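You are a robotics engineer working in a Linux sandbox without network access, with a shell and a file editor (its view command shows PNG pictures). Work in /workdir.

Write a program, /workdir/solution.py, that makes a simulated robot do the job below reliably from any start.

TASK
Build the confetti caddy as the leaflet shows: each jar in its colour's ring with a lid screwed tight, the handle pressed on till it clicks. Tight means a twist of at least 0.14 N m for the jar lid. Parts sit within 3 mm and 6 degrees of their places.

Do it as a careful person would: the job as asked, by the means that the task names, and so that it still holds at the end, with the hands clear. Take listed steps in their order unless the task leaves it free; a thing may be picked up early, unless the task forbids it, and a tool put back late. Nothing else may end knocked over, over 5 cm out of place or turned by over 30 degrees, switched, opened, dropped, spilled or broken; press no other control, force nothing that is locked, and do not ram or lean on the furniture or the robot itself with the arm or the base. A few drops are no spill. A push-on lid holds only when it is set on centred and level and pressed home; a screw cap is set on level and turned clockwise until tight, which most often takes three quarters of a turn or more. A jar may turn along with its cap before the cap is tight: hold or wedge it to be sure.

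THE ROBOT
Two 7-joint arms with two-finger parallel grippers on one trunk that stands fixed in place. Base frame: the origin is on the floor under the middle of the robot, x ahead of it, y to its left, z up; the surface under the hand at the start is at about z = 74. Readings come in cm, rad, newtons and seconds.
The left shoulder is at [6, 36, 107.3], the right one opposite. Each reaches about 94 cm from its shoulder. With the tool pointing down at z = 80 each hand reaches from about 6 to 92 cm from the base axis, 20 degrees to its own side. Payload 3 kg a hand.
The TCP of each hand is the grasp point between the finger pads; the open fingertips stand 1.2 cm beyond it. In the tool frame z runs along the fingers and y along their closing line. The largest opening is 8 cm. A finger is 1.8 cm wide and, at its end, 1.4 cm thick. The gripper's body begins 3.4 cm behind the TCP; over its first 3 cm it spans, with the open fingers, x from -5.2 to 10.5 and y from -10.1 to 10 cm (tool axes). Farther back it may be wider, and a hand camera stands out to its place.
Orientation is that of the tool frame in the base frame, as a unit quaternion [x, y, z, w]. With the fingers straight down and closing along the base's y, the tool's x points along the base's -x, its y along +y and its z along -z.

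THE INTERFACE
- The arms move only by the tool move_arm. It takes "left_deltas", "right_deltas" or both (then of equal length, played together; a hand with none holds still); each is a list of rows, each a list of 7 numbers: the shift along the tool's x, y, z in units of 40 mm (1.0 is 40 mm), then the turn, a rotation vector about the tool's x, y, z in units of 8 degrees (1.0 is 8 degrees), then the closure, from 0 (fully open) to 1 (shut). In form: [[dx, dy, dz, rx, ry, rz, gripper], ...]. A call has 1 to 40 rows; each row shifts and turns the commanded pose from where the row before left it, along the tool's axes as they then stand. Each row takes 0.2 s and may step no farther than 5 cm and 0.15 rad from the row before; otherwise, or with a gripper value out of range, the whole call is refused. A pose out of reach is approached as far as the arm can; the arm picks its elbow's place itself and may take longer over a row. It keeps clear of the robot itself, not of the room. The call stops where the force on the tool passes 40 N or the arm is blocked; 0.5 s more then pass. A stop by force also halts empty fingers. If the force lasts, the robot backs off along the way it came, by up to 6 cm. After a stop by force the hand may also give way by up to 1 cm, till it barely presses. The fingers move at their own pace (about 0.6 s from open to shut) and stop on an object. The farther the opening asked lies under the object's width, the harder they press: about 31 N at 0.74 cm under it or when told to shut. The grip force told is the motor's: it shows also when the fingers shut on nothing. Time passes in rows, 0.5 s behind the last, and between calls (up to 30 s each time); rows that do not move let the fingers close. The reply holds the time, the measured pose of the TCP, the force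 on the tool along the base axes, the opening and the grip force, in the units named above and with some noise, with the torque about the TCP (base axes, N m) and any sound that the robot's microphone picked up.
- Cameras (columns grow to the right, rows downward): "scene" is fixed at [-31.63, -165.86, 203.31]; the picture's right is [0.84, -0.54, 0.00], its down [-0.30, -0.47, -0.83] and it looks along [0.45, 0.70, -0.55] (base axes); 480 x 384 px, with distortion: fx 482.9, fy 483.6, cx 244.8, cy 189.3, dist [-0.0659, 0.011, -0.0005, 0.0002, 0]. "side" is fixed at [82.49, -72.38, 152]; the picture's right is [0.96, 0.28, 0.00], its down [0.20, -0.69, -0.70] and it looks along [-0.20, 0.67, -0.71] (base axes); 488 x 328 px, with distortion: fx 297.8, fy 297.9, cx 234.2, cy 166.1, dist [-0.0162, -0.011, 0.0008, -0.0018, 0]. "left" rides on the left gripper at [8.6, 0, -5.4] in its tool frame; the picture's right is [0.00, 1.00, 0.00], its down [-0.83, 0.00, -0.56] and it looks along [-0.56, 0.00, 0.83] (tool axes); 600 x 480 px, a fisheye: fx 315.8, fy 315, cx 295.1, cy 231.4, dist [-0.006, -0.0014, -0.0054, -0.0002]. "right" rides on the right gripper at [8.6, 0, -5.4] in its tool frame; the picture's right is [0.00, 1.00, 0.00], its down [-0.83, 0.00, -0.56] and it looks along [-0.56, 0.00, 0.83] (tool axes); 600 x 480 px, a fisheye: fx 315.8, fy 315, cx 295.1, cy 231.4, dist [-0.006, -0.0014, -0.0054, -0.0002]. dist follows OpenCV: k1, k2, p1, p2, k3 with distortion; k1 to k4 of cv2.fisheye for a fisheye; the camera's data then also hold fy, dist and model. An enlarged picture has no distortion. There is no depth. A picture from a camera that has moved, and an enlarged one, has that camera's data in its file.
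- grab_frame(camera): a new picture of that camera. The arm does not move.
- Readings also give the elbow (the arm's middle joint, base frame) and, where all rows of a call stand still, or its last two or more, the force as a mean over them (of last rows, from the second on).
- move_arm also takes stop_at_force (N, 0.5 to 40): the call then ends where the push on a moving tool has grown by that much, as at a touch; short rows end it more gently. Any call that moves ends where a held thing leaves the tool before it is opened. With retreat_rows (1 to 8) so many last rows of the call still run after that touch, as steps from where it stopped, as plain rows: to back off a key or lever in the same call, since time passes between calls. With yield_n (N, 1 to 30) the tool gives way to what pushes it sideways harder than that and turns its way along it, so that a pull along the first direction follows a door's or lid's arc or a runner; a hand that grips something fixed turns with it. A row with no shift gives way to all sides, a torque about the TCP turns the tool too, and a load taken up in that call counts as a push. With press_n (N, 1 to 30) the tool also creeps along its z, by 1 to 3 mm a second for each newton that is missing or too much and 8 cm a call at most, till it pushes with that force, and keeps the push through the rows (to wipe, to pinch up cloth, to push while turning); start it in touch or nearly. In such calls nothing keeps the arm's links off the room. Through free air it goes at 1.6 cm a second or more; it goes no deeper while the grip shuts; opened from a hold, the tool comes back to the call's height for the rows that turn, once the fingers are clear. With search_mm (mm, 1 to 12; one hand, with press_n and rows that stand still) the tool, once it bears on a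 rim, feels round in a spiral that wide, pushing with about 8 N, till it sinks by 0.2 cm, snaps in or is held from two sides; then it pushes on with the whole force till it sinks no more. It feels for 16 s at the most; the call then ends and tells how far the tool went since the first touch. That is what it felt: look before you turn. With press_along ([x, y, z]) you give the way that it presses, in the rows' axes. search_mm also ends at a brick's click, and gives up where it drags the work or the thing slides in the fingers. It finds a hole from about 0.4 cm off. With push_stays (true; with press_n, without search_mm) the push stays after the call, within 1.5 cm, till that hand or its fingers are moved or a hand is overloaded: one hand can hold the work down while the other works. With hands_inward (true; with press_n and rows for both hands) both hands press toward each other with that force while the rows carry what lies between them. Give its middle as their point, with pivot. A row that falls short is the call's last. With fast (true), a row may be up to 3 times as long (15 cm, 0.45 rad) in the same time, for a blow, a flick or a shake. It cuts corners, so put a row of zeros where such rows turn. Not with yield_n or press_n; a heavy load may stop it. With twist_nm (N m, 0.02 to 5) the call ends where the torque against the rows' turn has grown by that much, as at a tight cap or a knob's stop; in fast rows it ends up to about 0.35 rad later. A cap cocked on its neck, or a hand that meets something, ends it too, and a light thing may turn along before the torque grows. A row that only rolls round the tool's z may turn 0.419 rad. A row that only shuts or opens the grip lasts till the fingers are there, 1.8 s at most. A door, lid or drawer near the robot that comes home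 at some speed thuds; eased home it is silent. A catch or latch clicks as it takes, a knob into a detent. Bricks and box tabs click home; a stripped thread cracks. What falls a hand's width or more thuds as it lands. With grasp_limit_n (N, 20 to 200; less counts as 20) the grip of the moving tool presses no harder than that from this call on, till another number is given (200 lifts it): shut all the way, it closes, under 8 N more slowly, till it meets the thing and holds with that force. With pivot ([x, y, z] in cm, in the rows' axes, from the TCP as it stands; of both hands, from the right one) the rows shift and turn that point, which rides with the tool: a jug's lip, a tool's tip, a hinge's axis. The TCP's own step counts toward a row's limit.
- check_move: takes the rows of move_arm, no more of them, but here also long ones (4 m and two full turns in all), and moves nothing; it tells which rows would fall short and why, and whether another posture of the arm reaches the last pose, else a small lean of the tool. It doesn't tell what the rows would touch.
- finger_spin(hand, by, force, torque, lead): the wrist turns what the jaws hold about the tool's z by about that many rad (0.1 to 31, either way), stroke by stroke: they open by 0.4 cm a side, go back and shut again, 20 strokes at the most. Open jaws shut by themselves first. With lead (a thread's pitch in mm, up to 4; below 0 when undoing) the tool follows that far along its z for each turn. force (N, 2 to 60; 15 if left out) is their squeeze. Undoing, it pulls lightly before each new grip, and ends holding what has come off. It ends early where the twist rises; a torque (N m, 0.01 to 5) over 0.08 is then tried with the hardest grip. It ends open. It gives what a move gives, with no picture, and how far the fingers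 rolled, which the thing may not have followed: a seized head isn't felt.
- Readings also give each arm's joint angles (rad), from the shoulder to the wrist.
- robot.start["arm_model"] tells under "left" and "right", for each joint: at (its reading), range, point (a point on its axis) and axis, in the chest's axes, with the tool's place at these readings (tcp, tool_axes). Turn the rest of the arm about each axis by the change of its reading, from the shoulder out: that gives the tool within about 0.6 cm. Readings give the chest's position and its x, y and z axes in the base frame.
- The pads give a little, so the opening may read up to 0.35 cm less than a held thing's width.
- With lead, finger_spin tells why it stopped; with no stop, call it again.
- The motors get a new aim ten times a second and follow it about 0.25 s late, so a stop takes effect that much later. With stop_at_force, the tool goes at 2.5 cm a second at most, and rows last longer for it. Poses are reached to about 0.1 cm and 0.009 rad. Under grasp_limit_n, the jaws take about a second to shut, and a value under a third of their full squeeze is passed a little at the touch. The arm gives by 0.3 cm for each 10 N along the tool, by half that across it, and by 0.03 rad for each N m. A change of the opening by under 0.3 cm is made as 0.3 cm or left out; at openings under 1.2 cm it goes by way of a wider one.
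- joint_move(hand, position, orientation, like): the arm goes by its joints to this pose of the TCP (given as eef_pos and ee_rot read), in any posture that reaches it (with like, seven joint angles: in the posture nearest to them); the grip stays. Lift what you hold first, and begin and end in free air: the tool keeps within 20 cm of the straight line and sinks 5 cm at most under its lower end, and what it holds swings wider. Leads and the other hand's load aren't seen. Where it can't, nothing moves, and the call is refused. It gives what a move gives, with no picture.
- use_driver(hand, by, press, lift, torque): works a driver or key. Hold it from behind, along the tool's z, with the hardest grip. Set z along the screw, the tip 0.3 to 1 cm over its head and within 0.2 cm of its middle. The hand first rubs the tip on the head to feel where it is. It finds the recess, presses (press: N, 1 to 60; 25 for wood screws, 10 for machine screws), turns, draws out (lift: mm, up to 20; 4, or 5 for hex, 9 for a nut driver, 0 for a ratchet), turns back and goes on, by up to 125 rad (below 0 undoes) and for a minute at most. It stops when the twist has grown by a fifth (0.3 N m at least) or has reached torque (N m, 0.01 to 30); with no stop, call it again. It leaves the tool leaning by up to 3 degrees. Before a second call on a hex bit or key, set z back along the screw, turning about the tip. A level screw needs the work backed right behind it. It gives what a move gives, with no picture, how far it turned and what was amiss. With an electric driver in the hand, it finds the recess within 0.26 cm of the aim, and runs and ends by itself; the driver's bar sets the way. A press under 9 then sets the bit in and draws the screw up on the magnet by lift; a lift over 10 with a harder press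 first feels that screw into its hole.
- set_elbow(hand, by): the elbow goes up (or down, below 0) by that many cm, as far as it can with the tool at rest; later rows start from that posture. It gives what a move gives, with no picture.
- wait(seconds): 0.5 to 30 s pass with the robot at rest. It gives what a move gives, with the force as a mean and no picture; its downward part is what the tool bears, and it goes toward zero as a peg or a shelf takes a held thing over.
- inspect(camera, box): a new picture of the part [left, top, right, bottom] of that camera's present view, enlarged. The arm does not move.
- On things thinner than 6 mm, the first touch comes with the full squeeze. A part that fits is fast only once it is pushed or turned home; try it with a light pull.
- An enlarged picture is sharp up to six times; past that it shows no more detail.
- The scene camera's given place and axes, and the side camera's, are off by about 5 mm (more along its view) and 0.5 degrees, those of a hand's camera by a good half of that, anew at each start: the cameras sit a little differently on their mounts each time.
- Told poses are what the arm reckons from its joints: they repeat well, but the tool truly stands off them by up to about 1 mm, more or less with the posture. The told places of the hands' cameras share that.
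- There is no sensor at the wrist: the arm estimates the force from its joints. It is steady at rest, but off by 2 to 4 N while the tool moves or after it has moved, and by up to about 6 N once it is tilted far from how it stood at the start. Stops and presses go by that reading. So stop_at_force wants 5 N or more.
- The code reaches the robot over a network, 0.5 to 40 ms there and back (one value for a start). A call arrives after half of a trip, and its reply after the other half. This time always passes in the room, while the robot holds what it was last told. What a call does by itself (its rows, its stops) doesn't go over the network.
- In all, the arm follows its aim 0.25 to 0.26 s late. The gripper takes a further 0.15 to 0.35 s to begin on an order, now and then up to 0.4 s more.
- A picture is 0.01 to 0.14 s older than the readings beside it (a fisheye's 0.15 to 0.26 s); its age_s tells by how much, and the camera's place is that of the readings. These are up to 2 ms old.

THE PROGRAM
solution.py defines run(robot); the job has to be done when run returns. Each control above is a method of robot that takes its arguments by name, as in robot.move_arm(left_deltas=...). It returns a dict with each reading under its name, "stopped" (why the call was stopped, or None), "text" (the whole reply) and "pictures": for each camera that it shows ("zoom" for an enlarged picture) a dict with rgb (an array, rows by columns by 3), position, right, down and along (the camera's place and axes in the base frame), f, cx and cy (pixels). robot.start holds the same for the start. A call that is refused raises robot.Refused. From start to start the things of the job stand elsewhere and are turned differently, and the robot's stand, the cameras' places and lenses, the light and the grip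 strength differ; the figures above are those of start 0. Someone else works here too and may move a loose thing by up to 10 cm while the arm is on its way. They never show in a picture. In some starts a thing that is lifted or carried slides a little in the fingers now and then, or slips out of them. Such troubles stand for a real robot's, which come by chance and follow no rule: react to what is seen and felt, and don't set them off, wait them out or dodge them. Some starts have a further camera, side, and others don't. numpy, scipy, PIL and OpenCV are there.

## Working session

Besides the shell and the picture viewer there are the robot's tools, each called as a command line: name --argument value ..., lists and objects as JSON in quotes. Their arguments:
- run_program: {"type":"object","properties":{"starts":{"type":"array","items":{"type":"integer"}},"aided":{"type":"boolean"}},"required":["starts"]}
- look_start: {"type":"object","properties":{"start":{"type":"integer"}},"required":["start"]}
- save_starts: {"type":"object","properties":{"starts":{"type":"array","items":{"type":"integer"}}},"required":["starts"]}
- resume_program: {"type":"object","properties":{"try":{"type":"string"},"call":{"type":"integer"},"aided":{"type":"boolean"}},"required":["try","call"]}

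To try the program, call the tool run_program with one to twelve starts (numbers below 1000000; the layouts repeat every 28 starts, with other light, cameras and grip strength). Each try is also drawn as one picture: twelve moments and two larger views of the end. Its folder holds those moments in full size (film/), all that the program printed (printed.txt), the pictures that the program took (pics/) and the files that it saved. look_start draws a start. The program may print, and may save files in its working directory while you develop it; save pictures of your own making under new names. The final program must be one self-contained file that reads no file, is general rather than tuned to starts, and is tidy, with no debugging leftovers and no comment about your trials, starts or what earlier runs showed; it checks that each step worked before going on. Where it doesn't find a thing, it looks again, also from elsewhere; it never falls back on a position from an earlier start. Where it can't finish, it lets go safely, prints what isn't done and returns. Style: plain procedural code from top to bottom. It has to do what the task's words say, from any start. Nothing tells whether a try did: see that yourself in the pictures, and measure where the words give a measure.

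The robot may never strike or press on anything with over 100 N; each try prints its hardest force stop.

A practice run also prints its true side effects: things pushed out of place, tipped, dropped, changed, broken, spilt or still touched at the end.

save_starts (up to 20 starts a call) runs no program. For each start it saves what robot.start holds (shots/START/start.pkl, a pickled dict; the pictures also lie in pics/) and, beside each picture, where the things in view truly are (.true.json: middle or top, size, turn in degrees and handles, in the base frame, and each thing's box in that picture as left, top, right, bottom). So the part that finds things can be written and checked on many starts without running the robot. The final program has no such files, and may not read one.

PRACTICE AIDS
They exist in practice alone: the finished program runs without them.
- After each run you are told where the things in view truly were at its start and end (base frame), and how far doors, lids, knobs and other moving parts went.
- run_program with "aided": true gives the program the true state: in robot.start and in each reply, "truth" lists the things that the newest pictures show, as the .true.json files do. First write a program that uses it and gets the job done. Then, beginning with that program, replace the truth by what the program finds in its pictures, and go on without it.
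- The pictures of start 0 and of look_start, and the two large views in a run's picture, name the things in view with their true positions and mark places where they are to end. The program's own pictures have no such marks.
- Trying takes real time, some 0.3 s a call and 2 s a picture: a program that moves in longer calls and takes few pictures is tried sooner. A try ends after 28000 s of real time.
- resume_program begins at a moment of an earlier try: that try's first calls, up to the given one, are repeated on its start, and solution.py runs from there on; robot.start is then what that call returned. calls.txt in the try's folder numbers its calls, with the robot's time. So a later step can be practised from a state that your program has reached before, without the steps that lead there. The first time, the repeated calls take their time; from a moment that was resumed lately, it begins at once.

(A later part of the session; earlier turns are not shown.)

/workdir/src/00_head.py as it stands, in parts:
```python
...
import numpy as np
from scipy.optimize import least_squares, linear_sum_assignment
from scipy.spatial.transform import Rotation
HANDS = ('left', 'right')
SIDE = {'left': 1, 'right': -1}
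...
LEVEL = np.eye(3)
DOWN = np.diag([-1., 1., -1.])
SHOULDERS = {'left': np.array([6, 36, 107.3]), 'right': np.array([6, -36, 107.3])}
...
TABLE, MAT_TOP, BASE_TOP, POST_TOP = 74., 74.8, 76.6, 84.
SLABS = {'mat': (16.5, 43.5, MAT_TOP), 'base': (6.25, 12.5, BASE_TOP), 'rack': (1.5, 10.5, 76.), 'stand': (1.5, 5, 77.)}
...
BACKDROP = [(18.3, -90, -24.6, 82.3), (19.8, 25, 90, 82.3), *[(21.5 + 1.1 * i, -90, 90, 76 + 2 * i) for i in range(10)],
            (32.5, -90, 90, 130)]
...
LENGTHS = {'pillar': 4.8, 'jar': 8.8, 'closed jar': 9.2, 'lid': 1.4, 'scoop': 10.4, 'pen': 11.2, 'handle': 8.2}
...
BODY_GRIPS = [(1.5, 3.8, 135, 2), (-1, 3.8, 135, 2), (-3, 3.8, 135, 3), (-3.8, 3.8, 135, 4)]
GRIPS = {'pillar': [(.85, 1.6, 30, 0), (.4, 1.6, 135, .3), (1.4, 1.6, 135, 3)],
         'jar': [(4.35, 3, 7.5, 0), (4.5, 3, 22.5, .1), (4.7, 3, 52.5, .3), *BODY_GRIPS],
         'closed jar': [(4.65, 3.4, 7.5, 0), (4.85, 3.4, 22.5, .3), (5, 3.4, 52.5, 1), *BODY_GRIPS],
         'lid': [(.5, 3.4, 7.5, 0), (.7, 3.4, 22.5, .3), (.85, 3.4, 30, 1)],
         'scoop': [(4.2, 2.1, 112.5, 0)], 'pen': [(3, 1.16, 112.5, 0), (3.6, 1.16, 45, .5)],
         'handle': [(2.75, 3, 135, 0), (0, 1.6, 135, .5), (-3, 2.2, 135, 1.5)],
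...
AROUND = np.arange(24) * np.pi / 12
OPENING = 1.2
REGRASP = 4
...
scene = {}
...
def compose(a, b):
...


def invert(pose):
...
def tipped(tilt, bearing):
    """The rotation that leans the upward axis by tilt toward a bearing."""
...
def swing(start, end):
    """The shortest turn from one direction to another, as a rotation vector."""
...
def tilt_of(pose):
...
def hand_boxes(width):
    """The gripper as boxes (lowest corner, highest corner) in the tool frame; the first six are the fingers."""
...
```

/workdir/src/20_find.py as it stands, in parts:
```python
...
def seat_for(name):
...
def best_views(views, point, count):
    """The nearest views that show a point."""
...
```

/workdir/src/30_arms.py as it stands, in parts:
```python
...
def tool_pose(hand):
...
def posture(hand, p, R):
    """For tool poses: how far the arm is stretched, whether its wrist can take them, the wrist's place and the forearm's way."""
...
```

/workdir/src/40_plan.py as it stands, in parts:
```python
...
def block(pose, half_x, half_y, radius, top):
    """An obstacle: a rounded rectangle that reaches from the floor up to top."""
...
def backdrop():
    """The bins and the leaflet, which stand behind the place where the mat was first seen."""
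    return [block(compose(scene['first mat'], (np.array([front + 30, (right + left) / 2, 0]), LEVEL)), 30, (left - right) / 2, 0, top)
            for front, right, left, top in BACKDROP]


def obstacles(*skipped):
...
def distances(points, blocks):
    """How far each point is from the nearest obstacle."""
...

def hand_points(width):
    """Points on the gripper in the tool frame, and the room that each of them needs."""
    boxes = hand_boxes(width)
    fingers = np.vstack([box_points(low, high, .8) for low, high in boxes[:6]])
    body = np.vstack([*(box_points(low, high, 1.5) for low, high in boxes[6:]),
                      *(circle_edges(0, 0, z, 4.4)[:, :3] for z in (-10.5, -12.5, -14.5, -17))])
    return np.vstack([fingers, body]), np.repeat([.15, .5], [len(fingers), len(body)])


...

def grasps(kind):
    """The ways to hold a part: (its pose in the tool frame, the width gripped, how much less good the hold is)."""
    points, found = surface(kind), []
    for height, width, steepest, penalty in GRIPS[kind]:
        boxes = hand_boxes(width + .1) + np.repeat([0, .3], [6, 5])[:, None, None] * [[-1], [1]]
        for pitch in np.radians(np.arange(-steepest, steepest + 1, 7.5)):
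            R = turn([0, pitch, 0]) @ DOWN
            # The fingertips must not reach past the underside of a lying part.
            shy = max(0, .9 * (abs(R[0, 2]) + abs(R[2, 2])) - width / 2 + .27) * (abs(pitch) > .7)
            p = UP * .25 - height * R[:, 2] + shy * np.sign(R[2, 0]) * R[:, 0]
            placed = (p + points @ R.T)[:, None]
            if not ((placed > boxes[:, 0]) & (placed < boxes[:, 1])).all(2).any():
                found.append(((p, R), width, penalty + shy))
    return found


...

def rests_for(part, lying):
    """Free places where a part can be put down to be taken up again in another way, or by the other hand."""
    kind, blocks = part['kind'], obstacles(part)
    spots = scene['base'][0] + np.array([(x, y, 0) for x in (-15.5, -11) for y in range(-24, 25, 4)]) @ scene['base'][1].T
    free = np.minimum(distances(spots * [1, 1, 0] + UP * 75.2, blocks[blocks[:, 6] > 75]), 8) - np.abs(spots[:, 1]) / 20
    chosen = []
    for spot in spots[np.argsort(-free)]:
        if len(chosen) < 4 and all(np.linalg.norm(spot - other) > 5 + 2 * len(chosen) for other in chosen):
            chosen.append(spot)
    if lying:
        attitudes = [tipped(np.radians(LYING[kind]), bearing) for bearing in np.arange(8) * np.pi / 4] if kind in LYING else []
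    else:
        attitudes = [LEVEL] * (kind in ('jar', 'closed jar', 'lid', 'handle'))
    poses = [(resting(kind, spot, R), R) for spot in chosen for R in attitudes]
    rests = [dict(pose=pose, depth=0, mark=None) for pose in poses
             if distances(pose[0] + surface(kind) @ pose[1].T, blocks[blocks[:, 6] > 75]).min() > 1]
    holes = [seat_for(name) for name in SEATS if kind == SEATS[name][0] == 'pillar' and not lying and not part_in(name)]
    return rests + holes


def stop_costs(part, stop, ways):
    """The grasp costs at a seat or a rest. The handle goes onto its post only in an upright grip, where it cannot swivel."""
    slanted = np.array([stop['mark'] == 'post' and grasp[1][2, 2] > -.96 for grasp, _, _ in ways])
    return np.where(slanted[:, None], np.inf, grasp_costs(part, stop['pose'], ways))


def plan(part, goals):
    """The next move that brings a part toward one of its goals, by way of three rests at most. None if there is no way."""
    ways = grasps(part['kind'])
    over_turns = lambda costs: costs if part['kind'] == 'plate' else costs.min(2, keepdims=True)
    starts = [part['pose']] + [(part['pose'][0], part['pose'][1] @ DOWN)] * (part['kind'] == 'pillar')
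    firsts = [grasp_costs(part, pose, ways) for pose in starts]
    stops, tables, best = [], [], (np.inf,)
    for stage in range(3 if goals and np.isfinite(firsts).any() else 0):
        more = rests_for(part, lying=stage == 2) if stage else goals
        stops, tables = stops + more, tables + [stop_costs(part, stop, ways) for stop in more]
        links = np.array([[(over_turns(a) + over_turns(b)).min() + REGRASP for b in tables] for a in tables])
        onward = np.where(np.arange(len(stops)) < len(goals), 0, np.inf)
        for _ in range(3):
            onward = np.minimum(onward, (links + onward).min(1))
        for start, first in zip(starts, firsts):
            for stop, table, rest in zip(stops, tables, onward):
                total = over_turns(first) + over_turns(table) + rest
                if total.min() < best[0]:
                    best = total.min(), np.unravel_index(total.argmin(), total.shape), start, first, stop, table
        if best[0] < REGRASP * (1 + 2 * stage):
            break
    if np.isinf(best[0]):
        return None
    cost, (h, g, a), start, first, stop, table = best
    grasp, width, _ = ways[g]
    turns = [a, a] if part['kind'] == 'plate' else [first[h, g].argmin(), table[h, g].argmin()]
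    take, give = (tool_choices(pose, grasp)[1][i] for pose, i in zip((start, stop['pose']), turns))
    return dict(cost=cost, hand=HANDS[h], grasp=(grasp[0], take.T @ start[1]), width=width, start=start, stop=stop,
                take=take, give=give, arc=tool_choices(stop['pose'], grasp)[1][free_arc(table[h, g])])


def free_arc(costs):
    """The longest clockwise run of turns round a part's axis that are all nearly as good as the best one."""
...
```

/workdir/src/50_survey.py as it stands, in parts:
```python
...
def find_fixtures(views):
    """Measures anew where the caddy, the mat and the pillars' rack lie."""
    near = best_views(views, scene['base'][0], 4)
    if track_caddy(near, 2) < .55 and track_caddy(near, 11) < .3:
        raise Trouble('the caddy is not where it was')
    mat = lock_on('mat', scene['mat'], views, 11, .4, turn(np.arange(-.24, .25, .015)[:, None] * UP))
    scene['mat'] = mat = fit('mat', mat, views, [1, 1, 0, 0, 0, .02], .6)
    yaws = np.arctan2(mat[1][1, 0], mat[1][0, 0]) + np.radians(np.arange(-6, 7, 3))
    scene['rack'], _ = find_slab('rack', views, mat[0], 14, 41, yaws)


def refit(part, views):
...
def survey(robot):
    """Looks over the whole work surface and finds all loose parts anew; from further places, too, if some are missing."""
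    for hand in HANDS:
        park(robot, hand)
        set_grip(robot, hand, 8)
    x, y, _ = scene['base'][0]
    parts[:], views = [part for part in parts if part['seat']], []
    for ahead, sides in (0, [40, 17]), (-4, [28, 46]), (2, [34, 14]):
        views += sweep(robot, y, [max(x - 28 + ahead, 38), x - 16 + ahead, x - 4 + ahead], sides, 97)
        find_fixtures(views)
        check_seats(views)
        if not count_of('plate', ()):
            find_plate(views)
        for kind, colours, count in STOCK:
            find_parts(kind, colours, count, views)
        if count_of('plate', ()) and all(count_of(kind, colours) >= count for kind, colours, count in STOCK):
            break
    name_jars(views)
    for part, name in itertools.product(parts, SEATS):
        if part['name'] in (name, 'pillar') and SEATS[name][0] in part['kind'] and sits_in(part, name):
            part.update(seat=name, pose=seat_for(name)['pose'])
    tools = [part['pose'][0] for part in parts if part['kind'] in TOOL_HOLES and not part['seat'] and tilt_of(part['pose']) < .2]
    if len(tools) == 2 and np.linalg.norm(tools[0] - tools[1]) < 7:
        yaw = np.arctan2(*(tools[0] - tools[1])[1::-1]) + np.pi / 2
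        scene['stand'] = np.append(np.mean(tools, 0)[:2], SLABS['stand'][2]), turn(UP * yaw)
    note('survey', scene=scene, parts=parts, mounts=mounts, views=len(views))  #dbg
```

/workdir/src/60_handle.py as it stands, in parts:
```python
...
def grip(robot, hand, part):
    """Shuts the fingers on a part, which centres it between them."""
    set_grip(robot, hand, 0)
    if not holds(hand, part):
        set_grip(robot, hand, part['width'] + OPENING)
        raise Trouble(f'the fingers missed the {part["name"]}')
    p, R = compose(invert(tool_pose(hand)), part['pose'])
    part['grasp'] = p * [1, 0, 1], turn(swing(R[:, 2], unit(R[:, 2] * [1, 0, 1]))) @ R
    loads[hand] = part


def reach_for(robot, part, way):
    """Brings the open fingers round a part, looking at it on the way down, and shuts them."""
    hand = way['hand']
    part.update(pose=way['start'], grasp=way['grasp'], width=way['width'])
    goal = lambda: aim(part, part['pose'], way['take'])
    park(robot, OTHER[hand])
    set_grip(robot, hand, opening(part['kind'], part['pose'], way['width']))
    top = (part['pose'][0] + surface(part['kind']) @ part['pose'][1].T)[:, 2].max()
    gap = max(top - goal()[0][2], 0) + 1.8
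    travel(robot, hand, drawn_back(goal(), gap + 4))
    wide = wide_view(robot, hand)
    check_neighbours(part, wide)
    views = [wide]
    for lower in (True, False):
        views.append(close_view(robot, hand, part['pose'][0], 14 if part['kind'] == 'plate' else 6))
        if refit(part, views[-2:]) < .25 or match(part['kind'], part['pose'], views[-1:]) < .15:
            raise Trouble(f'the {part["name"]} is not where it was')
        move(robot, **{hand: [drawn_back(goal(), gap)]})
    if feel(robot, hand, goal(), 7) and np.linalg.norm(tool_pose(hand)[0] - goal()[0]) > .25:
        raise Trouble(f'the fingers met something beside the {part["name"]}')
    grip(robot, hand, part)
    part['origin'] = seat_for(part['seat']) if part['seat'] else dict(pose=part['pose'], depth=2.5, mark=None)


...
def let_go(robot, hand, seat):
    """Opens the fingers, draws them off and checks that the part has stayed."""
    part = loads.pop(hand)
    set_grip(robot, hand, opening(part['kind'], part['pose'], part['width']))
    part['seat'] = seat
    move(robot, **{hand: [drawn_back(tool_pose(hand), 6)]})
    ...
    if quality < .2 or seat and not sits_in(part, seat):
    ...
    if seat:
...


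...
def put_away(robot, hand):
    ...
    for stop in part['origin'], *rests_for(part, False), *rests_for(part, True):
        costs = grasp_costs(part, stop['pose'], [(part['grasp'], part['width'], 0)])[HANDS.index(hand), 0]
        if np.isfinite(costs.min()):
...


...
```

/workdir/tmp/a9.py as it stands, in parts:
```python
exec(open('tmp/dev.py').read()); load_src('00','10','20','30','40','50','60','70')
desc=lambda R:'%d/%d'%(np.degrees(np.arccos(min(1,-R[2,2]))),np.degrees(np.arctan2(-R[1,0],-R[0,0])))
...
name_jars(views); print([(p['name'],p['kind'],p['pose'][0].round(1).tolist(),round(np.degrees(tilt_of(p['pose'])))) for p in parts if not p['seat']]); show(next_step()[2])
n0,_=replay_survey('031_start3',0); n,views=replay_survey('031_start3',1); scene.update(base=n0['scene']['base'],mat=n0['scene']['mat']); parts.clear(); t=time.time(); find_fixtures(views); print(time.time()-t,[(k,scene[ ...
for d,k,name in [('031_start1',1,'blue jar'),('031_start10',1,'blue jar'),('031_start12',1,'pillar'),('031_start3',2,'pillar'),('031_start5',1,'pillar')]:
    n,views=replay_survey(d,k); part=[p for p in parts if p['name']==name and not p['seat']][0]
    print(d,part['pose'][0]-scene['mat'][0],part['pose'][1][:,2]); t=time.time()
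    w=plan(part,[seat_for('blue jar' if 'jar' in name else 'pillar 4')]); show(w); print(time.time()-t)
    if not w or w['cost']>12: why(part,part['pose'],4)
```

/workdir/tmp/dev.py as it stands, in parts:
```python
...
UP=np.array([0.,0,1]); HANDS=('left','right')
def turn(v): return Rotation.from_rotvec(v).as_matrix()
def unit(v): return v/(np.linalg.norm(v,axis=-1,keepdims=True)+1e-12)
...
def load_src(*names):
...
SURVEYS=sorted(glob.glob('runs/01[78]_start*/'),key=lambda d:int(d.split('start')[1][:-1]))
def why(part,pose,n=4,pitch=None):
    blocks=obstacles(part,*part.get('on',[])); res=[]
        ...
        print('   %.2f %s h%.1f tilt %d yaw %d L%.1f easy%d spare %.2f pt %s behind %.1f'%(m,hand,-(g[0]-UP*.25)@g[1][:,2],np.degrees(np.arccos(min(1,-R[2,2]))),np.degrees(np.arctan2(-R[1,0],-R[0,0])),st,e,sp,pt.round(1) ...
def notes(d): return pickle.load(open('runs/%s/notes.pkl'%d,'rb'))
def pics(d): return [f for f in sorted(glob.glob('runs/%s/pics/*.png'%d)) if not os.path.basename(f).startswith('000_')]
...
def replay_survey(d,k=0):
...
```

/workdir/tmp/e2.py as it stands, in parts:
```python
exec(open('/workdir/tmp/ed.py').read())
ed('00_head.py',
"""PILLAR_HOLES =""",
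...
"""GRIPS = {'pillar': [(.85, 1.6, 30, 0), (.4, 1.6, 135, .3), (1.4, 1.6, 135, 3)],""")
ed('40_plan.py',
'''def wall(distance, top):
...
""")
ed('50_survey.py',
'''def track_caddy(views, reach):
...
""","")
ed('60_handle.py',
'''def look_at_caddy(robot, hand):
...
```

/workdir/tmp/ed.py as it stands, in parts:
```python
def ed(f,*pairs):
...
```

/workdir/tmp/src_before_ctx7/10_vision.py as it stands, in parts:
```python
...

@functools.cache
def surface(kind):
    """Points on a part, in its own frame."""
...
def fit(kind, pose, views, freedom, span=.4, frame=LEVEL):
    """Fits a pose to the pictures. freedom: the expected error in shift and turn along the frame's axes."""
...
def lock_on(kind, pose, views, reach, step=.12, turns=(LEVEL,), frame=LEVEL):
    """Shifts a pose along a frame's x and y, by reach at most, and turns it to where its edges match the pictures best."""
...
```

```bash
cd /workdir && python - <<'E'
exec(open('/workdir/tmp/ed.py').read())
s=open('/workdir/src/40_plan.py').read()
a=s.index('def grasps(kind):'); b=s.index('def rests_for(part, lying):')
new='''def held_at(height, pitch, shy):
    """A part's pose in the tool frame: gripped at a height, slanted by pitch, and with the pads shy of its axis."""
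    R = turn([0, pitch, 0]) @ DOWN
    return UP * .25 - height * R[:, 2] + shy * np.sign(R[2, 0]) * R[:, 0], R


def clashes(kind, grasp, width):
    """Whether a held part would reach into the gripper."""
    boxes = hand_boxes(width + .1) + np.repeat([0, .3], [6, 5])[:, None, None] * [[-1], [1]]
    placed = (grasp[0] + surface(kind) @ grasp[1].T)[:, None]
    return ((placed > boxes[:, 0]) & (placed < boxes[:, 1])).all(2).any()


def centred(grasp):
    """A part's pose in the tool frame once the fingers have shut on it and lined it up."""
    p, R = grasp
    kept = [1, 0, 1] if abs(R[1, 2]) < .7 else [0, 1, 0]
    return p * [1, 0, 1], turn(swing(R[:, 2], unit(R[:, 2] * kept))) @ R


def grasps(kind):
    """The usual ways to hold a part: its pose in the tool frame, the width gripped, the fingers' play, the hold's drawback."""
    found = []
    for height, width, steepest, penalty in GRIPS[kind]:
        for pitch in np.radians(np.arange(-steepest, steepest + 1, 7.5)):
            # The fingertips must not reach past the underside of a lying part.
            shy = max(0, .9 * (abs(np.sin(pitch)) + abs(np.cos(pitch))) - width / 2 + .27) * (abs(pitch) > .7)
            found.append(dict(grasp=held_at(height, pitch, shy), width=width, play=PLAY, penalty=penalty + shy))
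    return [way for way in found if not clashes(kind, way['grasp'], way['width'])]


def opening(kind, pose, way):
    """How wide the fingers open to come or go; they have to pass the knob of a standing handle."""
    return max(way['width'], 3 * (kind == 'handle' and tilt_of(pose) < .5)) + way['play']


def tool_choices(pose, grasp, turns=AROUND):
    """The tool poses all round a part's axis that hold it in a given way."""
    p, R = pose
    if abs(R[2, 2]) < .995:
        R = tipped(tilt_of(pose), np.arctan2(R[1, 2], R[0, 2])) @ turn(UP * np.arctan2(R[1, 2], R[0, 2]))
    R = R @ turn(turns[:, None] * UP) @ grasp[1].T
    return p - R @ grasp[0], R


def near_blocks(part, point, *more):
    blocks = np.vstack([obstacles(part), *more])
    return blocks[[distances(point, [b]) < 25 for b in blocks]]


def shortfalls(hand, places, Rs, blocks):
    """By how much tool poses lie beyond what an arm can do (below 0 if it can), and how awkward they are for it."""
    stretch, easy, wrist, _ = posture(hand, places, Rs)
    tilts = np.arccos(np.clip(-Rs[:, 2, 2], -1, 1))
    beyond = np.max([stretch - 71.6, 5 * (tilts - 1.2), -27 - places[:, 1] * SIDE[hand], 7 - distances(wrist, blocks),
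                     np.where(easy, -1, 2)], 0)
    return beyond, 3 * tilts ** 2 + 3 * Rs[:, 2, 1] ** 2 + .2 * (1 + Rs[:, 0, 0]) + np.maximum(0, stretch - 67) ** 3 / 20


def grasp_costs(part, pose, ways, more_blocks=()):
    """How awkward it is to hold a part at a pose: by hand, way of holding, and turn round the part's axis."""
    blocks, back = near_blocks(part, pose[0], *more_blocks), backdrop()
    costs = np.full((2, len(ways), len(AROUND)), np.inf)
    for g, way in enumerate(ways):
        places, Rs = tool_choices(pose, way['grasp'])
        points, needs = hand_points(opening(part['kind'], pose, way))
        beyond, awkward = np.swapaxes([shortfalls(hand, places, Rs, blocks) for hand in HANDS], 0, 1)
        for a in np.flatnonzero(beyond.min(0) < 0):
            placed = places[a] + points @ Rs[a].T
            if placed[:, 2].min() > TABLE and (spare := distances(placed, blocks) - needs).min() >= 0:
                cost = way['penalty'] + max(0, 2 - distances(placed, back).min()) ** 2 + 4 * max(0, .15 - spare.min())
                cost += 2 * max(0, 1 - spare[placed[:, 2] > pose[0][2] - .3].min()) ** 2
                costs[:, g, a] = np.where(beyond[:, a] < 0, cost + awkward[:, a], np.inf)
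    return costs


def tight_grasps(part):
    """Searches finely for ways to take a lying part out of a tight spot: with less play, shallow, askew, or by both ends."""
    kind, pose, blocks = part['kind'], part['pose'], near_blocks(part, part['pose'][0])
    grips = [(*grip, 0) for grip in GRIPS[kind] if grip[2] > 90]
    grips += [(-1.2, 1.6, 135, 1, 0), (0, 4.8, 100, 1, np.pi / 2)] * (kind == 'pillar')

    def way_for(x, side):
        (height, width, steepest, penalty, across), (shift, slant, roll, skew, shy) = grips[int(x[0])], x[1:]
        p, R = held_at(height + shift, side * (np.pi / 2 + slant * np.radians(steepest - 90)), shy)
        grasp = turn(UP * skew) @ (p - UP * .25) + UP * .25, turn(UP * (skew + across)) @ R @ turn(UP * roll)
        penalty += 2 + shy + abs(skew) * LENGTHS[kind]
        return dict(grasp=grasp, width=width, play=round(.7 + 2.2 * abs(skew), 1), penalty=penalty)

    def badness(x, hand, side):
        way = way_for(x, side)
        places, Rs = tool_choices(pose, way['grasp'], AROUND[:1])
        points, needs = hand_points(opening(kind, pose, way))
        beyond, awkward = shortfalls(hand, places, Rs, blocks)
        spare = min((distances(places[0] + points @ Rs[0].T, blocks) - needs).min(), -beyond[0], .4)
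        return way['penalty'] + min(awkward[0], 9) - 30 * spare + 50 * clashes(kind, centred(way['grasp']), way['width'])

    limits = lambda side: [(0, len(grips) - .01), (-.4, .4), (-1, 1), side * np.pi / 2 + np.array([-1.1, 1.1]), (-.4, .4), (0, .65)]
    hands = [hand for hand in HANDS if np.linalg.norm((pose[0] - SHOULDERS[hand])[:2]) < 92]
    return [way_for(differential_evolution(badness, limits(side), (hand, side), maxiter=30, popsize=10, seed=0, polish=False).x, side)
            for hand in hands for side in (-1, 1)]


'''
open('/workdir/src/40_plan.py','w').write(s[:a]+new+s[b:])
ed('40_plan.py',
'''    slanted = np.array([stop['mark'] == 'post' and grasp[1][2, 2] > -.96 for grasp, _, _ in ways])
''','''    ways = [dict(way, grasp=centred(way['grasp'])) for way in ways]
    slanted = np.array([stop['mark'] == 'post' and way['grasp'][1][2, 2] > -.96 for way in ways])
''',
"""    stops, tables, best = [], [], (np.inf,)
""","""    if goals and np.min(firsts) > 7 and .7 < tilt_of(part['pose']) < 2.4:
        ways += tight_grasps(part)
        firsts = [grasp_costs(part, pose, ways) for pose in starts]
    stops, tables, best = [], [], (np.inf,)
""",
"""    grasp, width, _ = ways[g]
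    turns = [a, a] if part['kind'] == 'plate' else [first[h, g].argmin(), table[h, g].argmin()]
    take, give = (tool_choices(pose, grasp)[1][i] for pose, i in zip((start, stop['pose']), turns))
    return dict(cost=cost, hand=HANDS[h], grasp=(grasp[0], take.T @ start[1]), width=width, start=start, stop=stop,
                take=take, give=give, arc=tool_choices(stop['pose'], grasp)[1][free_arc(table[h, g])])
""","""    grasp, plate = ways[g]['grasp'], part['kind'] == 'plate'
    take = tool_choices(start, grasp)[1][a if plate else first[h, g].argmin()]
    gives = tool_choices(stop['pose'], centred(grasp))[1]
    return dict(ways[g], cost=cost, hand=HANDS[h], grasp=(grasp[0], take.T @ start[1]), start=start, stop=stop,
                take=take, give=gives[a if plate else table[h, g].argmin()], arc=gives[free_arc(table[h, g])])
""",
"def hand_points(width):","@functools.cache\ndef hand_points(width):")
ed('00_head.py',"from scipy.optimize import least_squares, linear_sum_assignment","from scipy.optimize import differential_evolution, least_squares",
"OPENING = 1.2","PLAY = 1.2","(1.4, 1.6, 135, 3)]","(1.2, 1.6, 135, 3)]")
ed('60_handle.py',
"""    p, R = compose(invert(tool_pose(hand)), part['pose'])
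    part['grasp'] = p * [1, 0, 1], turn(swing(R[:, 2], unit(R[:, 2] * [1, 0, 1]))) @ R
""","""    part['grasp'] = centred(compose(invert(tool_pose(hand)), part['pose']))
""",
"opening(part['kind'], part['pose'], way['width'])","opening(part['kind'], part['pose'], way)",
"opening(part['kind'], part['pose'], part['width'])","opening(part['kind'], part['pose'], dict(part, play=PLAY))",
"[(part['grasp'], part['width'], 0)]","[dict(part, play=PLAY, penalty=0)]")
E
sed -i 's/OPENING/PLAY/g' src/*.py; grep -n linear_sum src/*.py; ./mk.sh; python - <<'E'
s=open('/workdir/tmp/dev.py').read()
a=s.index('def why('); b=s.index('def notes(d)')
s=s[:a]+'''def why(part,pose,n=4,ways=None):
    blocks=obstacles(part); res=[]
    for way in ways or grasps(part['kind']):
        P,Rs=tool_choices(pose,way['grasp']); pts,needs=hand_points(opening(part['kind'],pose,way))
        for hand in HANDS:
            be,_=shortfalls(hand,P,Rs,blocks)
            for a in np.flatnonzero(be<3):
                pl=P[a]+pts@Rs[a].T; sp=distances(pl,blocks)-needs; i=sp.argmin()
                res.append((min(sp[i],-be[a]),hand,way,Rs[a],be[a],sp[i],pts[i],pl[i]))
    for m,hand,w,R,be,sp,pt,pl in sorted(res,key=lambda r:-r[0])[:n]:
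        j=np.argmin([distances(pl,[b]) for b in blocks]); g=w['grasp']
        print('   %.2f %s h%.1f w%.1f+%.1f pen %.1f tilt %d yaw %d beyond %.1f spare %.2f pt %s'%(m,hand,-(g[0]-UP*.25)@g[1][:,2],w['width'],w['play'],w['penalty'],np.degrees(np.arccos(min(1,-R[2,2]))),np.degrees(np.arctan2(-R[1,0],-R[0,0])),be,sp,pt.round(1)),'obst',(blocks[j,:2]-scene['base'][0][:2]).round(1),blocks[j,6])
desc=lambda R:'%d/%d'%(np.degrees(np.arccos(min(1,-R[2,2]))),np.degrees(np.arctan2(-R[1,0],-R[0,0])))
def way_text(w): return w and '%s %.1f %s>%s to %s h%.1f w%.1f+%.1f'%(w['hand'],w['cost'],desc(w['take']),desc(w['give']),w['stop'].get('name') or ('up' if w['stop']['pose'][1][2,2]>.9 else 'lie'),-(w['grasp'][0]-.25*UP)@w['grasp'][1][:,2],w['width'],w['play'])
'''+s[b:]
open('/workdir/tmp/dev.py','w').write(s)
E
cat > tmp/a10.py <<'E'
exec(open('tmp/dev.py').read()); load_src('00','10','20','30','40','50','60','70')
for d,k,name in [('031_start1',1,'blue jar'),('031_start10',1,'blue jar'),('031_start12',1,'pillar'),('031_start3',2,'pillar'),('031_start5',1,'pillar')]:
    n,views=replay_survey(d,k); part=[p for p in parts if p['name']==name and not p['seat']][0]
    print(d,part['pose'][0]-scene['mat'][0],part['pose'][1][:,2]); t=time.time()
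    T=tight_grasps(part); print('   tight %.1f s'%(time.time()-t)); why(part,part['pose'],3,T); t=time.time()
    w=plan(part,[seat_for('blue jar' if 'jar' in name else 'pillar 4')]); print('  ',way_text(w),'%.1f s'%(time.time()-t))
E
python tmp/a10.py
```

```text
1641 solution.py
031_start1 [ 22.261 -17.733   2.525] [ 0.924 -0.019  0.383]
   tight 4.2 s
   0.29 right h-3.2 w3.8+1.0 pen 6.7 tilt 33 yaw 172 beyond -1.0 spare 0.29 pt [ 0.9 -3.8  1.2] obst [48.1  0.4] 76.0
   -0.05 right h-3.2 w3.8+1.0 pen 6.7 tilt 40 yaw 175 beyond -1.0 spare -0.05 pt [ 0.9 -3.8  1.2] obst [48.1  0.4] 76.0
   -0.14 right h-2.6 w3.8+1.1 pen 7.2 tilt 32 yaw 6 beyond -1.0 spare -0.14 pt [0.9 3.8 1.2] obst [-3.4  0.4] 74.0
   right 27.1 33/172>13/-43 to lie h-3.2 w3.8+1.0 14.1 s
031_start10 [ 21.01  -22.56    1.485] [ 0.992 -0.024  0.123]
   tight 8.4 s
   0.26 right h-3.2 w3.8+1.6 pen 9.1 tilt 46 yaw 169 beyond -1.0 spare 0.26 pt [-0.9 -4.1  1.2] obst [-3.6  0.6] 74.0
   0.11 right h-3.2 w3.8+1.6 pen 9.1 tilt 40 yaw 157 beyond -1.0 spare 0.11 pt [-0.9  4.1  1.2] obst [-3.6  0.6] 74.8
   -0.19 right h-2.8 w3.8+1.3 pen 8.1 tilt 24 yaw -14 beyond -1.0 spare -0.19 pt [-0.9 -2.6  1.2] obst [ 44.8 -56.7] 82.3
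   right 35.1 46/169>34/0 to lie h-3.2 w3.8+1.6 19.1 s
031_start12 [19.344 -2.408  0.007] [0.99  0.142 0.003]
   tight 8.2 s
   -0.02 right h-0.9 w1.6+1.6 pen 5.5 tilt 30 yaw 168 beyond -1.0 spare -0.02 pt [-0.9 -3.   1.2] obst [-3.5  0.5] 74.0
   -0.03 right h-1.6 w1.6+1.1 pen 4.6 tilt 12 yaw -3 beyond -0.8 spare -0.03 pt [ 0.9 -2.8  0.5] obst [-3.5  0.5] 74.8
   -0.26 left h-1.3 w1.6+1.6 pen 5.6 tilt 39 yaw 168 beyond 0.2 spare -0.26 pt [-5.2  1.6 -5.5] obst [-0.  0.] 76.63042
   right 21.2 15/8>14/0 to lie h0.4 w1.6+1.2 13.0 s
031_start3 [-6.763 29.476  0.642] [ 0.958  0.286 -0.026]
   tight 5.3 s
   -1.11 left h-0.1 w4.8+1.0 pen 4.2 tilt 29 yaw 115 beyond -1.0 spare -1.11 pt [-0.5  0.  -4.8] obst [-12.6  32.4] 85.16655
   -1.16 left h-0.1 w4.8+0.7 pen 3.6 tilt 28 yaw -73 beyond -1.0 spare -1.16 pt [ 1.6 -1.5 -3.4] obst [-12.6  32.4] 85.16655
   -1.20 left h-0.1 w4.8+0.7 pen 3.6 tilt 33 yaw -74 beyond -1.0 spare -1.20 pt [ 7.3 -0.5 -4.5] obst [-12.6  32.4] 85.16655
   None 5.7 s
031_start5 [ 1.448 21.56   0.814] [0.471 0.882 0.01 ]
   tight 3.9 s
   -0.83 left h-1.1 w1.6+0.7 pen 3.7 tilt 28 yaw -121 beyond -1.0 spare -0.83 pt [ 0.9 -2.6  1.2] obst [-3.5  0.4] 74.8
   -0.85 left h-1.1 w1.6+1.5 pen 5.4 tilt 34 yaw 72 beyond -1.0 spare -0.85 pt [-0.9  3.   1.2] obst [-3.5  0.4] 74.8
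   -0.96 left h-1.1 w1.6+0.7 pen 3.7 tilt 14 yaw -119 beyond -1.0 spare -0.96 pt [0.9 2.6 1.2] obst [ 5.5 29.4] 76.58205
   None 4.4 s
```

```bash
cd /workdir && python - <<'E'
exec(open('/workdir/tmp/ed.py').read())
ed('40_plan.py',
"""    return [block(compose(scene['first mat'], (np.array([front + 30, (right + left) / 2, 0]), LEVEL)), 30, (left - right) / 2, 0, top)
            for front, right, left, top in BACKDROP]""",
"""    middles = [compose(scene['first mat'], (np.array([front + 31, (right + left) / 2, 0]), LEVEL)) for front, right, left, _ in BACKDROP]
    return [block(middle, 30, (left - right) / 2 - 1, 1, top) for middle, (_, right, left, top) in zip(middles, BACKDROP)]""",
"""    grips = [(*grip, 0) for grip in GRIPS[kind] if grip[2] > 90]
    grips += [(-1.2, 1.6, 135, 1, 0), (0, 4.8, 100, 1, np.pi / 2)] * (kind == 'pillar')
""","""    grips = TIGHT_GRIPS.get(kind) or [(height, .4, width, 45, 0) for height, width, steepest, _ in GRIPS[kind] if steepest > 90]
""",
"""    def way_for(x, side):
        (height, width, steepest, penalty, across), (shift, slant, roll, skew, shy) = grips[int(x[0])], x[1:]
        p, R = held_at(height + shift, side * (np.pi / 2 + slant * np.radians(steepest - 90)), shy)
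        grasp = turn(UP * skew) @ (p - UP * .25) + UP * .25, turn(UP * (skew + across)) @ R @ turn(UP * roll)
        penalty += 2 + shy + abs(skew) * LENGTHS[kind]
        return dict(grasp=grasp, width=width, play=round(.7 + 2.2 * abs(skew), 1), penalty=penalty)

    def badness(x, hand, side):
        way = way_for(x, side)
""","""    def way_for(x, grip, side):
        (height, leeway, width, slant, across), (shift, pitch, roll, skew, shy) = grip, x
        p, R = held_at(height + leeway * shift, side * np.radians(90 + slant * pitch), shy * (.3 + width / 8))
        grasp = turn(UP * skew) @ (p - UP * .25) + UP * .25, turn(UP * (skew + np.radians(across))) @ R @ turn(UP * (side * np.pi / 2 + roll))
        return dict(grasp=grasp, width=width, play=round(.7 + 2.2 * abs(skew), 1), penalty=3 + shy + abs(skew) * LENGTHS[kind])

    def badness(x, hand, grip, side):
        way = way_for(x, grip, side)
""",
"""    limits = lambda side: [(0, len(grips) - .01), (-.4, .4), (-1, 1), side * np.pi / 2 + np.array([-1.1, 1.1]), (-.4, .4), (0, .65)]
    hands = [hand for hand in HANDS if np.linalg.norm((pose[0] - SHOULDERS[hand])[:2]) < 92]
    return [way_for(differential_evolution(badness, limits(side), (hand, side), maxiter=30, popsize=10, seed=0, polish=False).x, side)
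            for hand in hands for side in (-1, 1)]
""","""    limits, hands = [(-1, 1), (-1, 1), (-1.1, 1.1), (-.4, .4), (0, 1)], [hand for hand in HANDS if pose[0][1] * SIDE[hand] > -8]
    improve = lambda *choice: differential_evolution(badness, limits, choice, maxiter=30, popsize=6, seed=0, polish=False).x
    return [way_for(improve(hand, grip, side), grip, side) for hand, grip, side in itertools.product(hands, grips, (-1, 1))]
""")
ed('00_head.py',", (1.2, 1.6, 135, 3)]","]",
"LYING =","""# Where a lying part can be gripped at a pinch: (height, leeway of that, width, slant either way, turn about the fingers).
TIGHT_GRIPS = {'pillar': [(0, 1.5, 1.6, 45, 0), (2.7, .15, .8, 30, 0), (-2.7, .15, .8, 30, 0), (0, .6, 4.8, 8, 90)],
               'jar': [(-.8, 3.3, 3.8, 45, 0)], 'closed jar': [(-.8, 3.3, 3.8, 45, 0)], 'pen': [(-1, 4, 1.16, 45, 0)],
               'scoop': [(-1.8, 3, 1.1, 45, 0), (4.2, .6, 2.1, 45, 0)], 'lid': [(0, .3, 3.4, 60, 0)],
               'handle': [(2.75, .8, 3, 45, 0), (-.2, .4, 1.6, 45, 0), (-3.3, .5, 2.2, 45, 0)]}
LYING =""")
ed('40_plan.py',"""    grips = TIGHT_GRIPS.get(kind) or [(height, .4, width, 45, 0) for height, width, steepest, _ in GRIPS[kind] if steepest > 90]
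""","","itertools.product(hands, grips, (-1, 1))]","itertools.product(hands, TIGHT_GRIPS[kind], (-1, 1))]")
ed('50_survey.py',
"""        yaw = np.arctan2(*(tools[0] - tools[1])[1::-1]) + np.pi / 2
        scene['stand'] = np.append(np.mean(tools, 0)[:2], SLABS['stand'][2]), turn(UP * yaw)
""","""        yaw = np.arctan2(*(tools[0] - tools[1])[1::-1]) + np.pi / 2
        scene['stand'] = np.append(np.mean(tools, 0)[:2], SLABS['stand'][2]), turn(UP * yaw)
    if 'stand' in scene:
        near = best_views(views, scene['stand'][0], 6)
        stand = lock_on('stand', scene['stand'], near, 1, .15, turn(np.arange(-8, 9)[:, None] * .03 * UP))
        scene['stand'] = fit('stand', stand, near, [.2, .2, 0, 0, 0, .03])
""",
"""    scene['mat'] = mat = fit('mat', mat, views, [1, 1, 0, 0, 0, .02], .6)
""","""    mat = fit('mat', mat, views, [1, 1, 0, 0, 0, .02], .6)
    if 'stand' in scene:
        scene['stand'] = compose(mat, compose(invert(scene['mat']), scene['stand']))
    scene['mat'] = mat
""")
E
./mk.sh; sed -i "s/^    print(d,part\['pose'\]/    near=best_views(views,scene['stand'][0],6); scene['stand']=fit('stand',lock_on('stand',scene['stand'],near,1,.15,turn(np.arange(-8,9)[:,None]*.03*UP)),near,[.2,.2,0,0,0,.03]); print('stand',scene['stand'][0],scene['stand'][1][1,0],match('stand',scene['stand'],near))\n&/" tmp/a10.py; python tmp/a10.py
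```

```text
1649 solution.py
stand [53.425 30.585 77.   ] 0.009056189703103523 0.6364804997163661
031_start1 [ 22.261 -17.733   2.525] [ 0.924 -0.019  0.383]
   tight 2.1 s
   0.41 right h-3.2 w3.8+0.9 pen 5.0 tilt 35 yaw 174 beyond -1.0 spare 0.41 pt [ 0.9 -3.8  1.2] obst [49.1  0.4] 76.0
   0.20 right h-2.1 w3.8+1.1 pen 5.8 tilt 31 yaw 6 beyond -0.7 spare 0.20 pt [0.9 3.8 1.2] obst [-3.4  0.4] 74.0
   0.05 right h-3.2 w3.8+0.9 pen 5.0 tilt 42 yaw 177 beyond -1.0 spare 0.05 pt [-0.9 -3.8  1.2] obst [-3.4  0.4] 74.0
   right 23.2 35/174>15/-42 to lie h-3.2 w3.8+0.9 11.9 s
stand [43.464 35.531 77.   ] 0.004327474665457261 0.690069922085466
031_start10 [ 21.01  -22.56    1.485] [ 0.992 -0.024  0.123]
   tight 2.1 s
   0.37 right h-3.1 w3.8+1.6 pen 7.4 tilt 47 yaw 169 beyond -1.0 spare 0.37 pt [0.9 2.7 1.2] obst [ 45.8 -56.7] 82.3
   0.22 right h-3.1 w3.8+1.6 pen 7.4 tilt 41 yaw 157 beyond -1.0 spare 0.22 pt [-0.9  4.1  1.2] obst [-3.6  0.6] 74.8
   -0.15 right h-3.3 w3.8+0.8 pen 4.5 tilt 27 yaw -5 beyond -1.0 spare -0.15 pt [0.9 3.7 1.2] obst [-3.6  0.6] 74.0
   right 31.3 47/169>37/79 to lie h-3.1 w3.8+1.6 12.5 s
stand [53.417 30.553 77.   ] 0.00944433594649807 0.7115749602622174
031_start12 [19.344 -2.408  0.007] [0.99  0.142 0.003]
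   tight 15.8 s
   -0.04 right h-1.5 w1.6+1.1 pen 4.8 tilt 11 yaw -2 beyond -0.5 spare -0.04 pt [ 0.9 -2.8  1.2] obst [-3.5  0.5] 74.0
   -0.14 right h-0.2 w1.6+1.6 pen 5.9 tilt 34 yaw 168 beyond -1.0 spare -0.14 pt [-0.9  3.   1.2] obst [-3.5  0.5] 74.0
   -0.26 right h-1.0 w1.6+1.6 pen 5.9 tilt 39 yaw 168 beyond -1.0 spare -0.26 pt [-0.9  3.   1.2] obst [-3.5  0.5] 74.0
   right 21.2 15/8>14/0 to lie h0.4 w1.6+1.2 19.5 s
stand [53.284 46.596 77.   ] -0.060994150537717735 0.6000631252924601
031_start3 [-6.763 29.476  0.642] [ 0.958  0.286 -0.026]
   tight 6.5 s
   -1.05 left h0.1 w4.8+1.1 pen 4.8 tilt 28 yaw 94 beyond -1.0 spare -1.05 pt [-0.5  1.5 -3.4] obst [-12.6  32.4] 85.16655
   -1.05 left h0.1 w4.8+1.1 pen 5.0 tilt 28 yaw -85 beyond -1.0 spare -1.05 pt [ 0.5 -2.9 -4.8] obst [-12.6  32.4] 85.16655
   -1.15 left h-0.2 w1.6+1.4 pen 5.6 tilt 15 yaw 176 beyond -1.0 spare -1.15 pt [-2.  -4.4 -6.1] obst [-12.6  32.4] 85.16655
   None 6.7 s
stand [63.5   40.477 77.   ] 0.009210192882778362 0.6590173430602347
031_start5 [ 1.448 21.56   0.814] [0.471 0.882 0.01 ]
   tight 7.8 s
   -0.21 left h-2.8 w0.8+0.9 pen 4.5 tilt 8 yaw 68 beyond -1.0 spare -0.21 pt [-0.9 -2.2 -0.1] obst [ 5.5 29.4] 76.58205
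   -0.38 left h-2.8 w0.8+1.6 pen 5.9 tilt 20 yaw -98 beyond -1.0 spare -0.38 pt [0.9 2.6 1.2] obst [ 5.5 29.4] 76.58205
   -0.42 left h-2.8 w0.8+0.9 pen 4.5 tilt 14 yaw 66 beyond -1.0 spare -0.42 pt [-0.9  2.2  1.2] obst [-3.5  0.4] 74.8
   None 8.0 s
```

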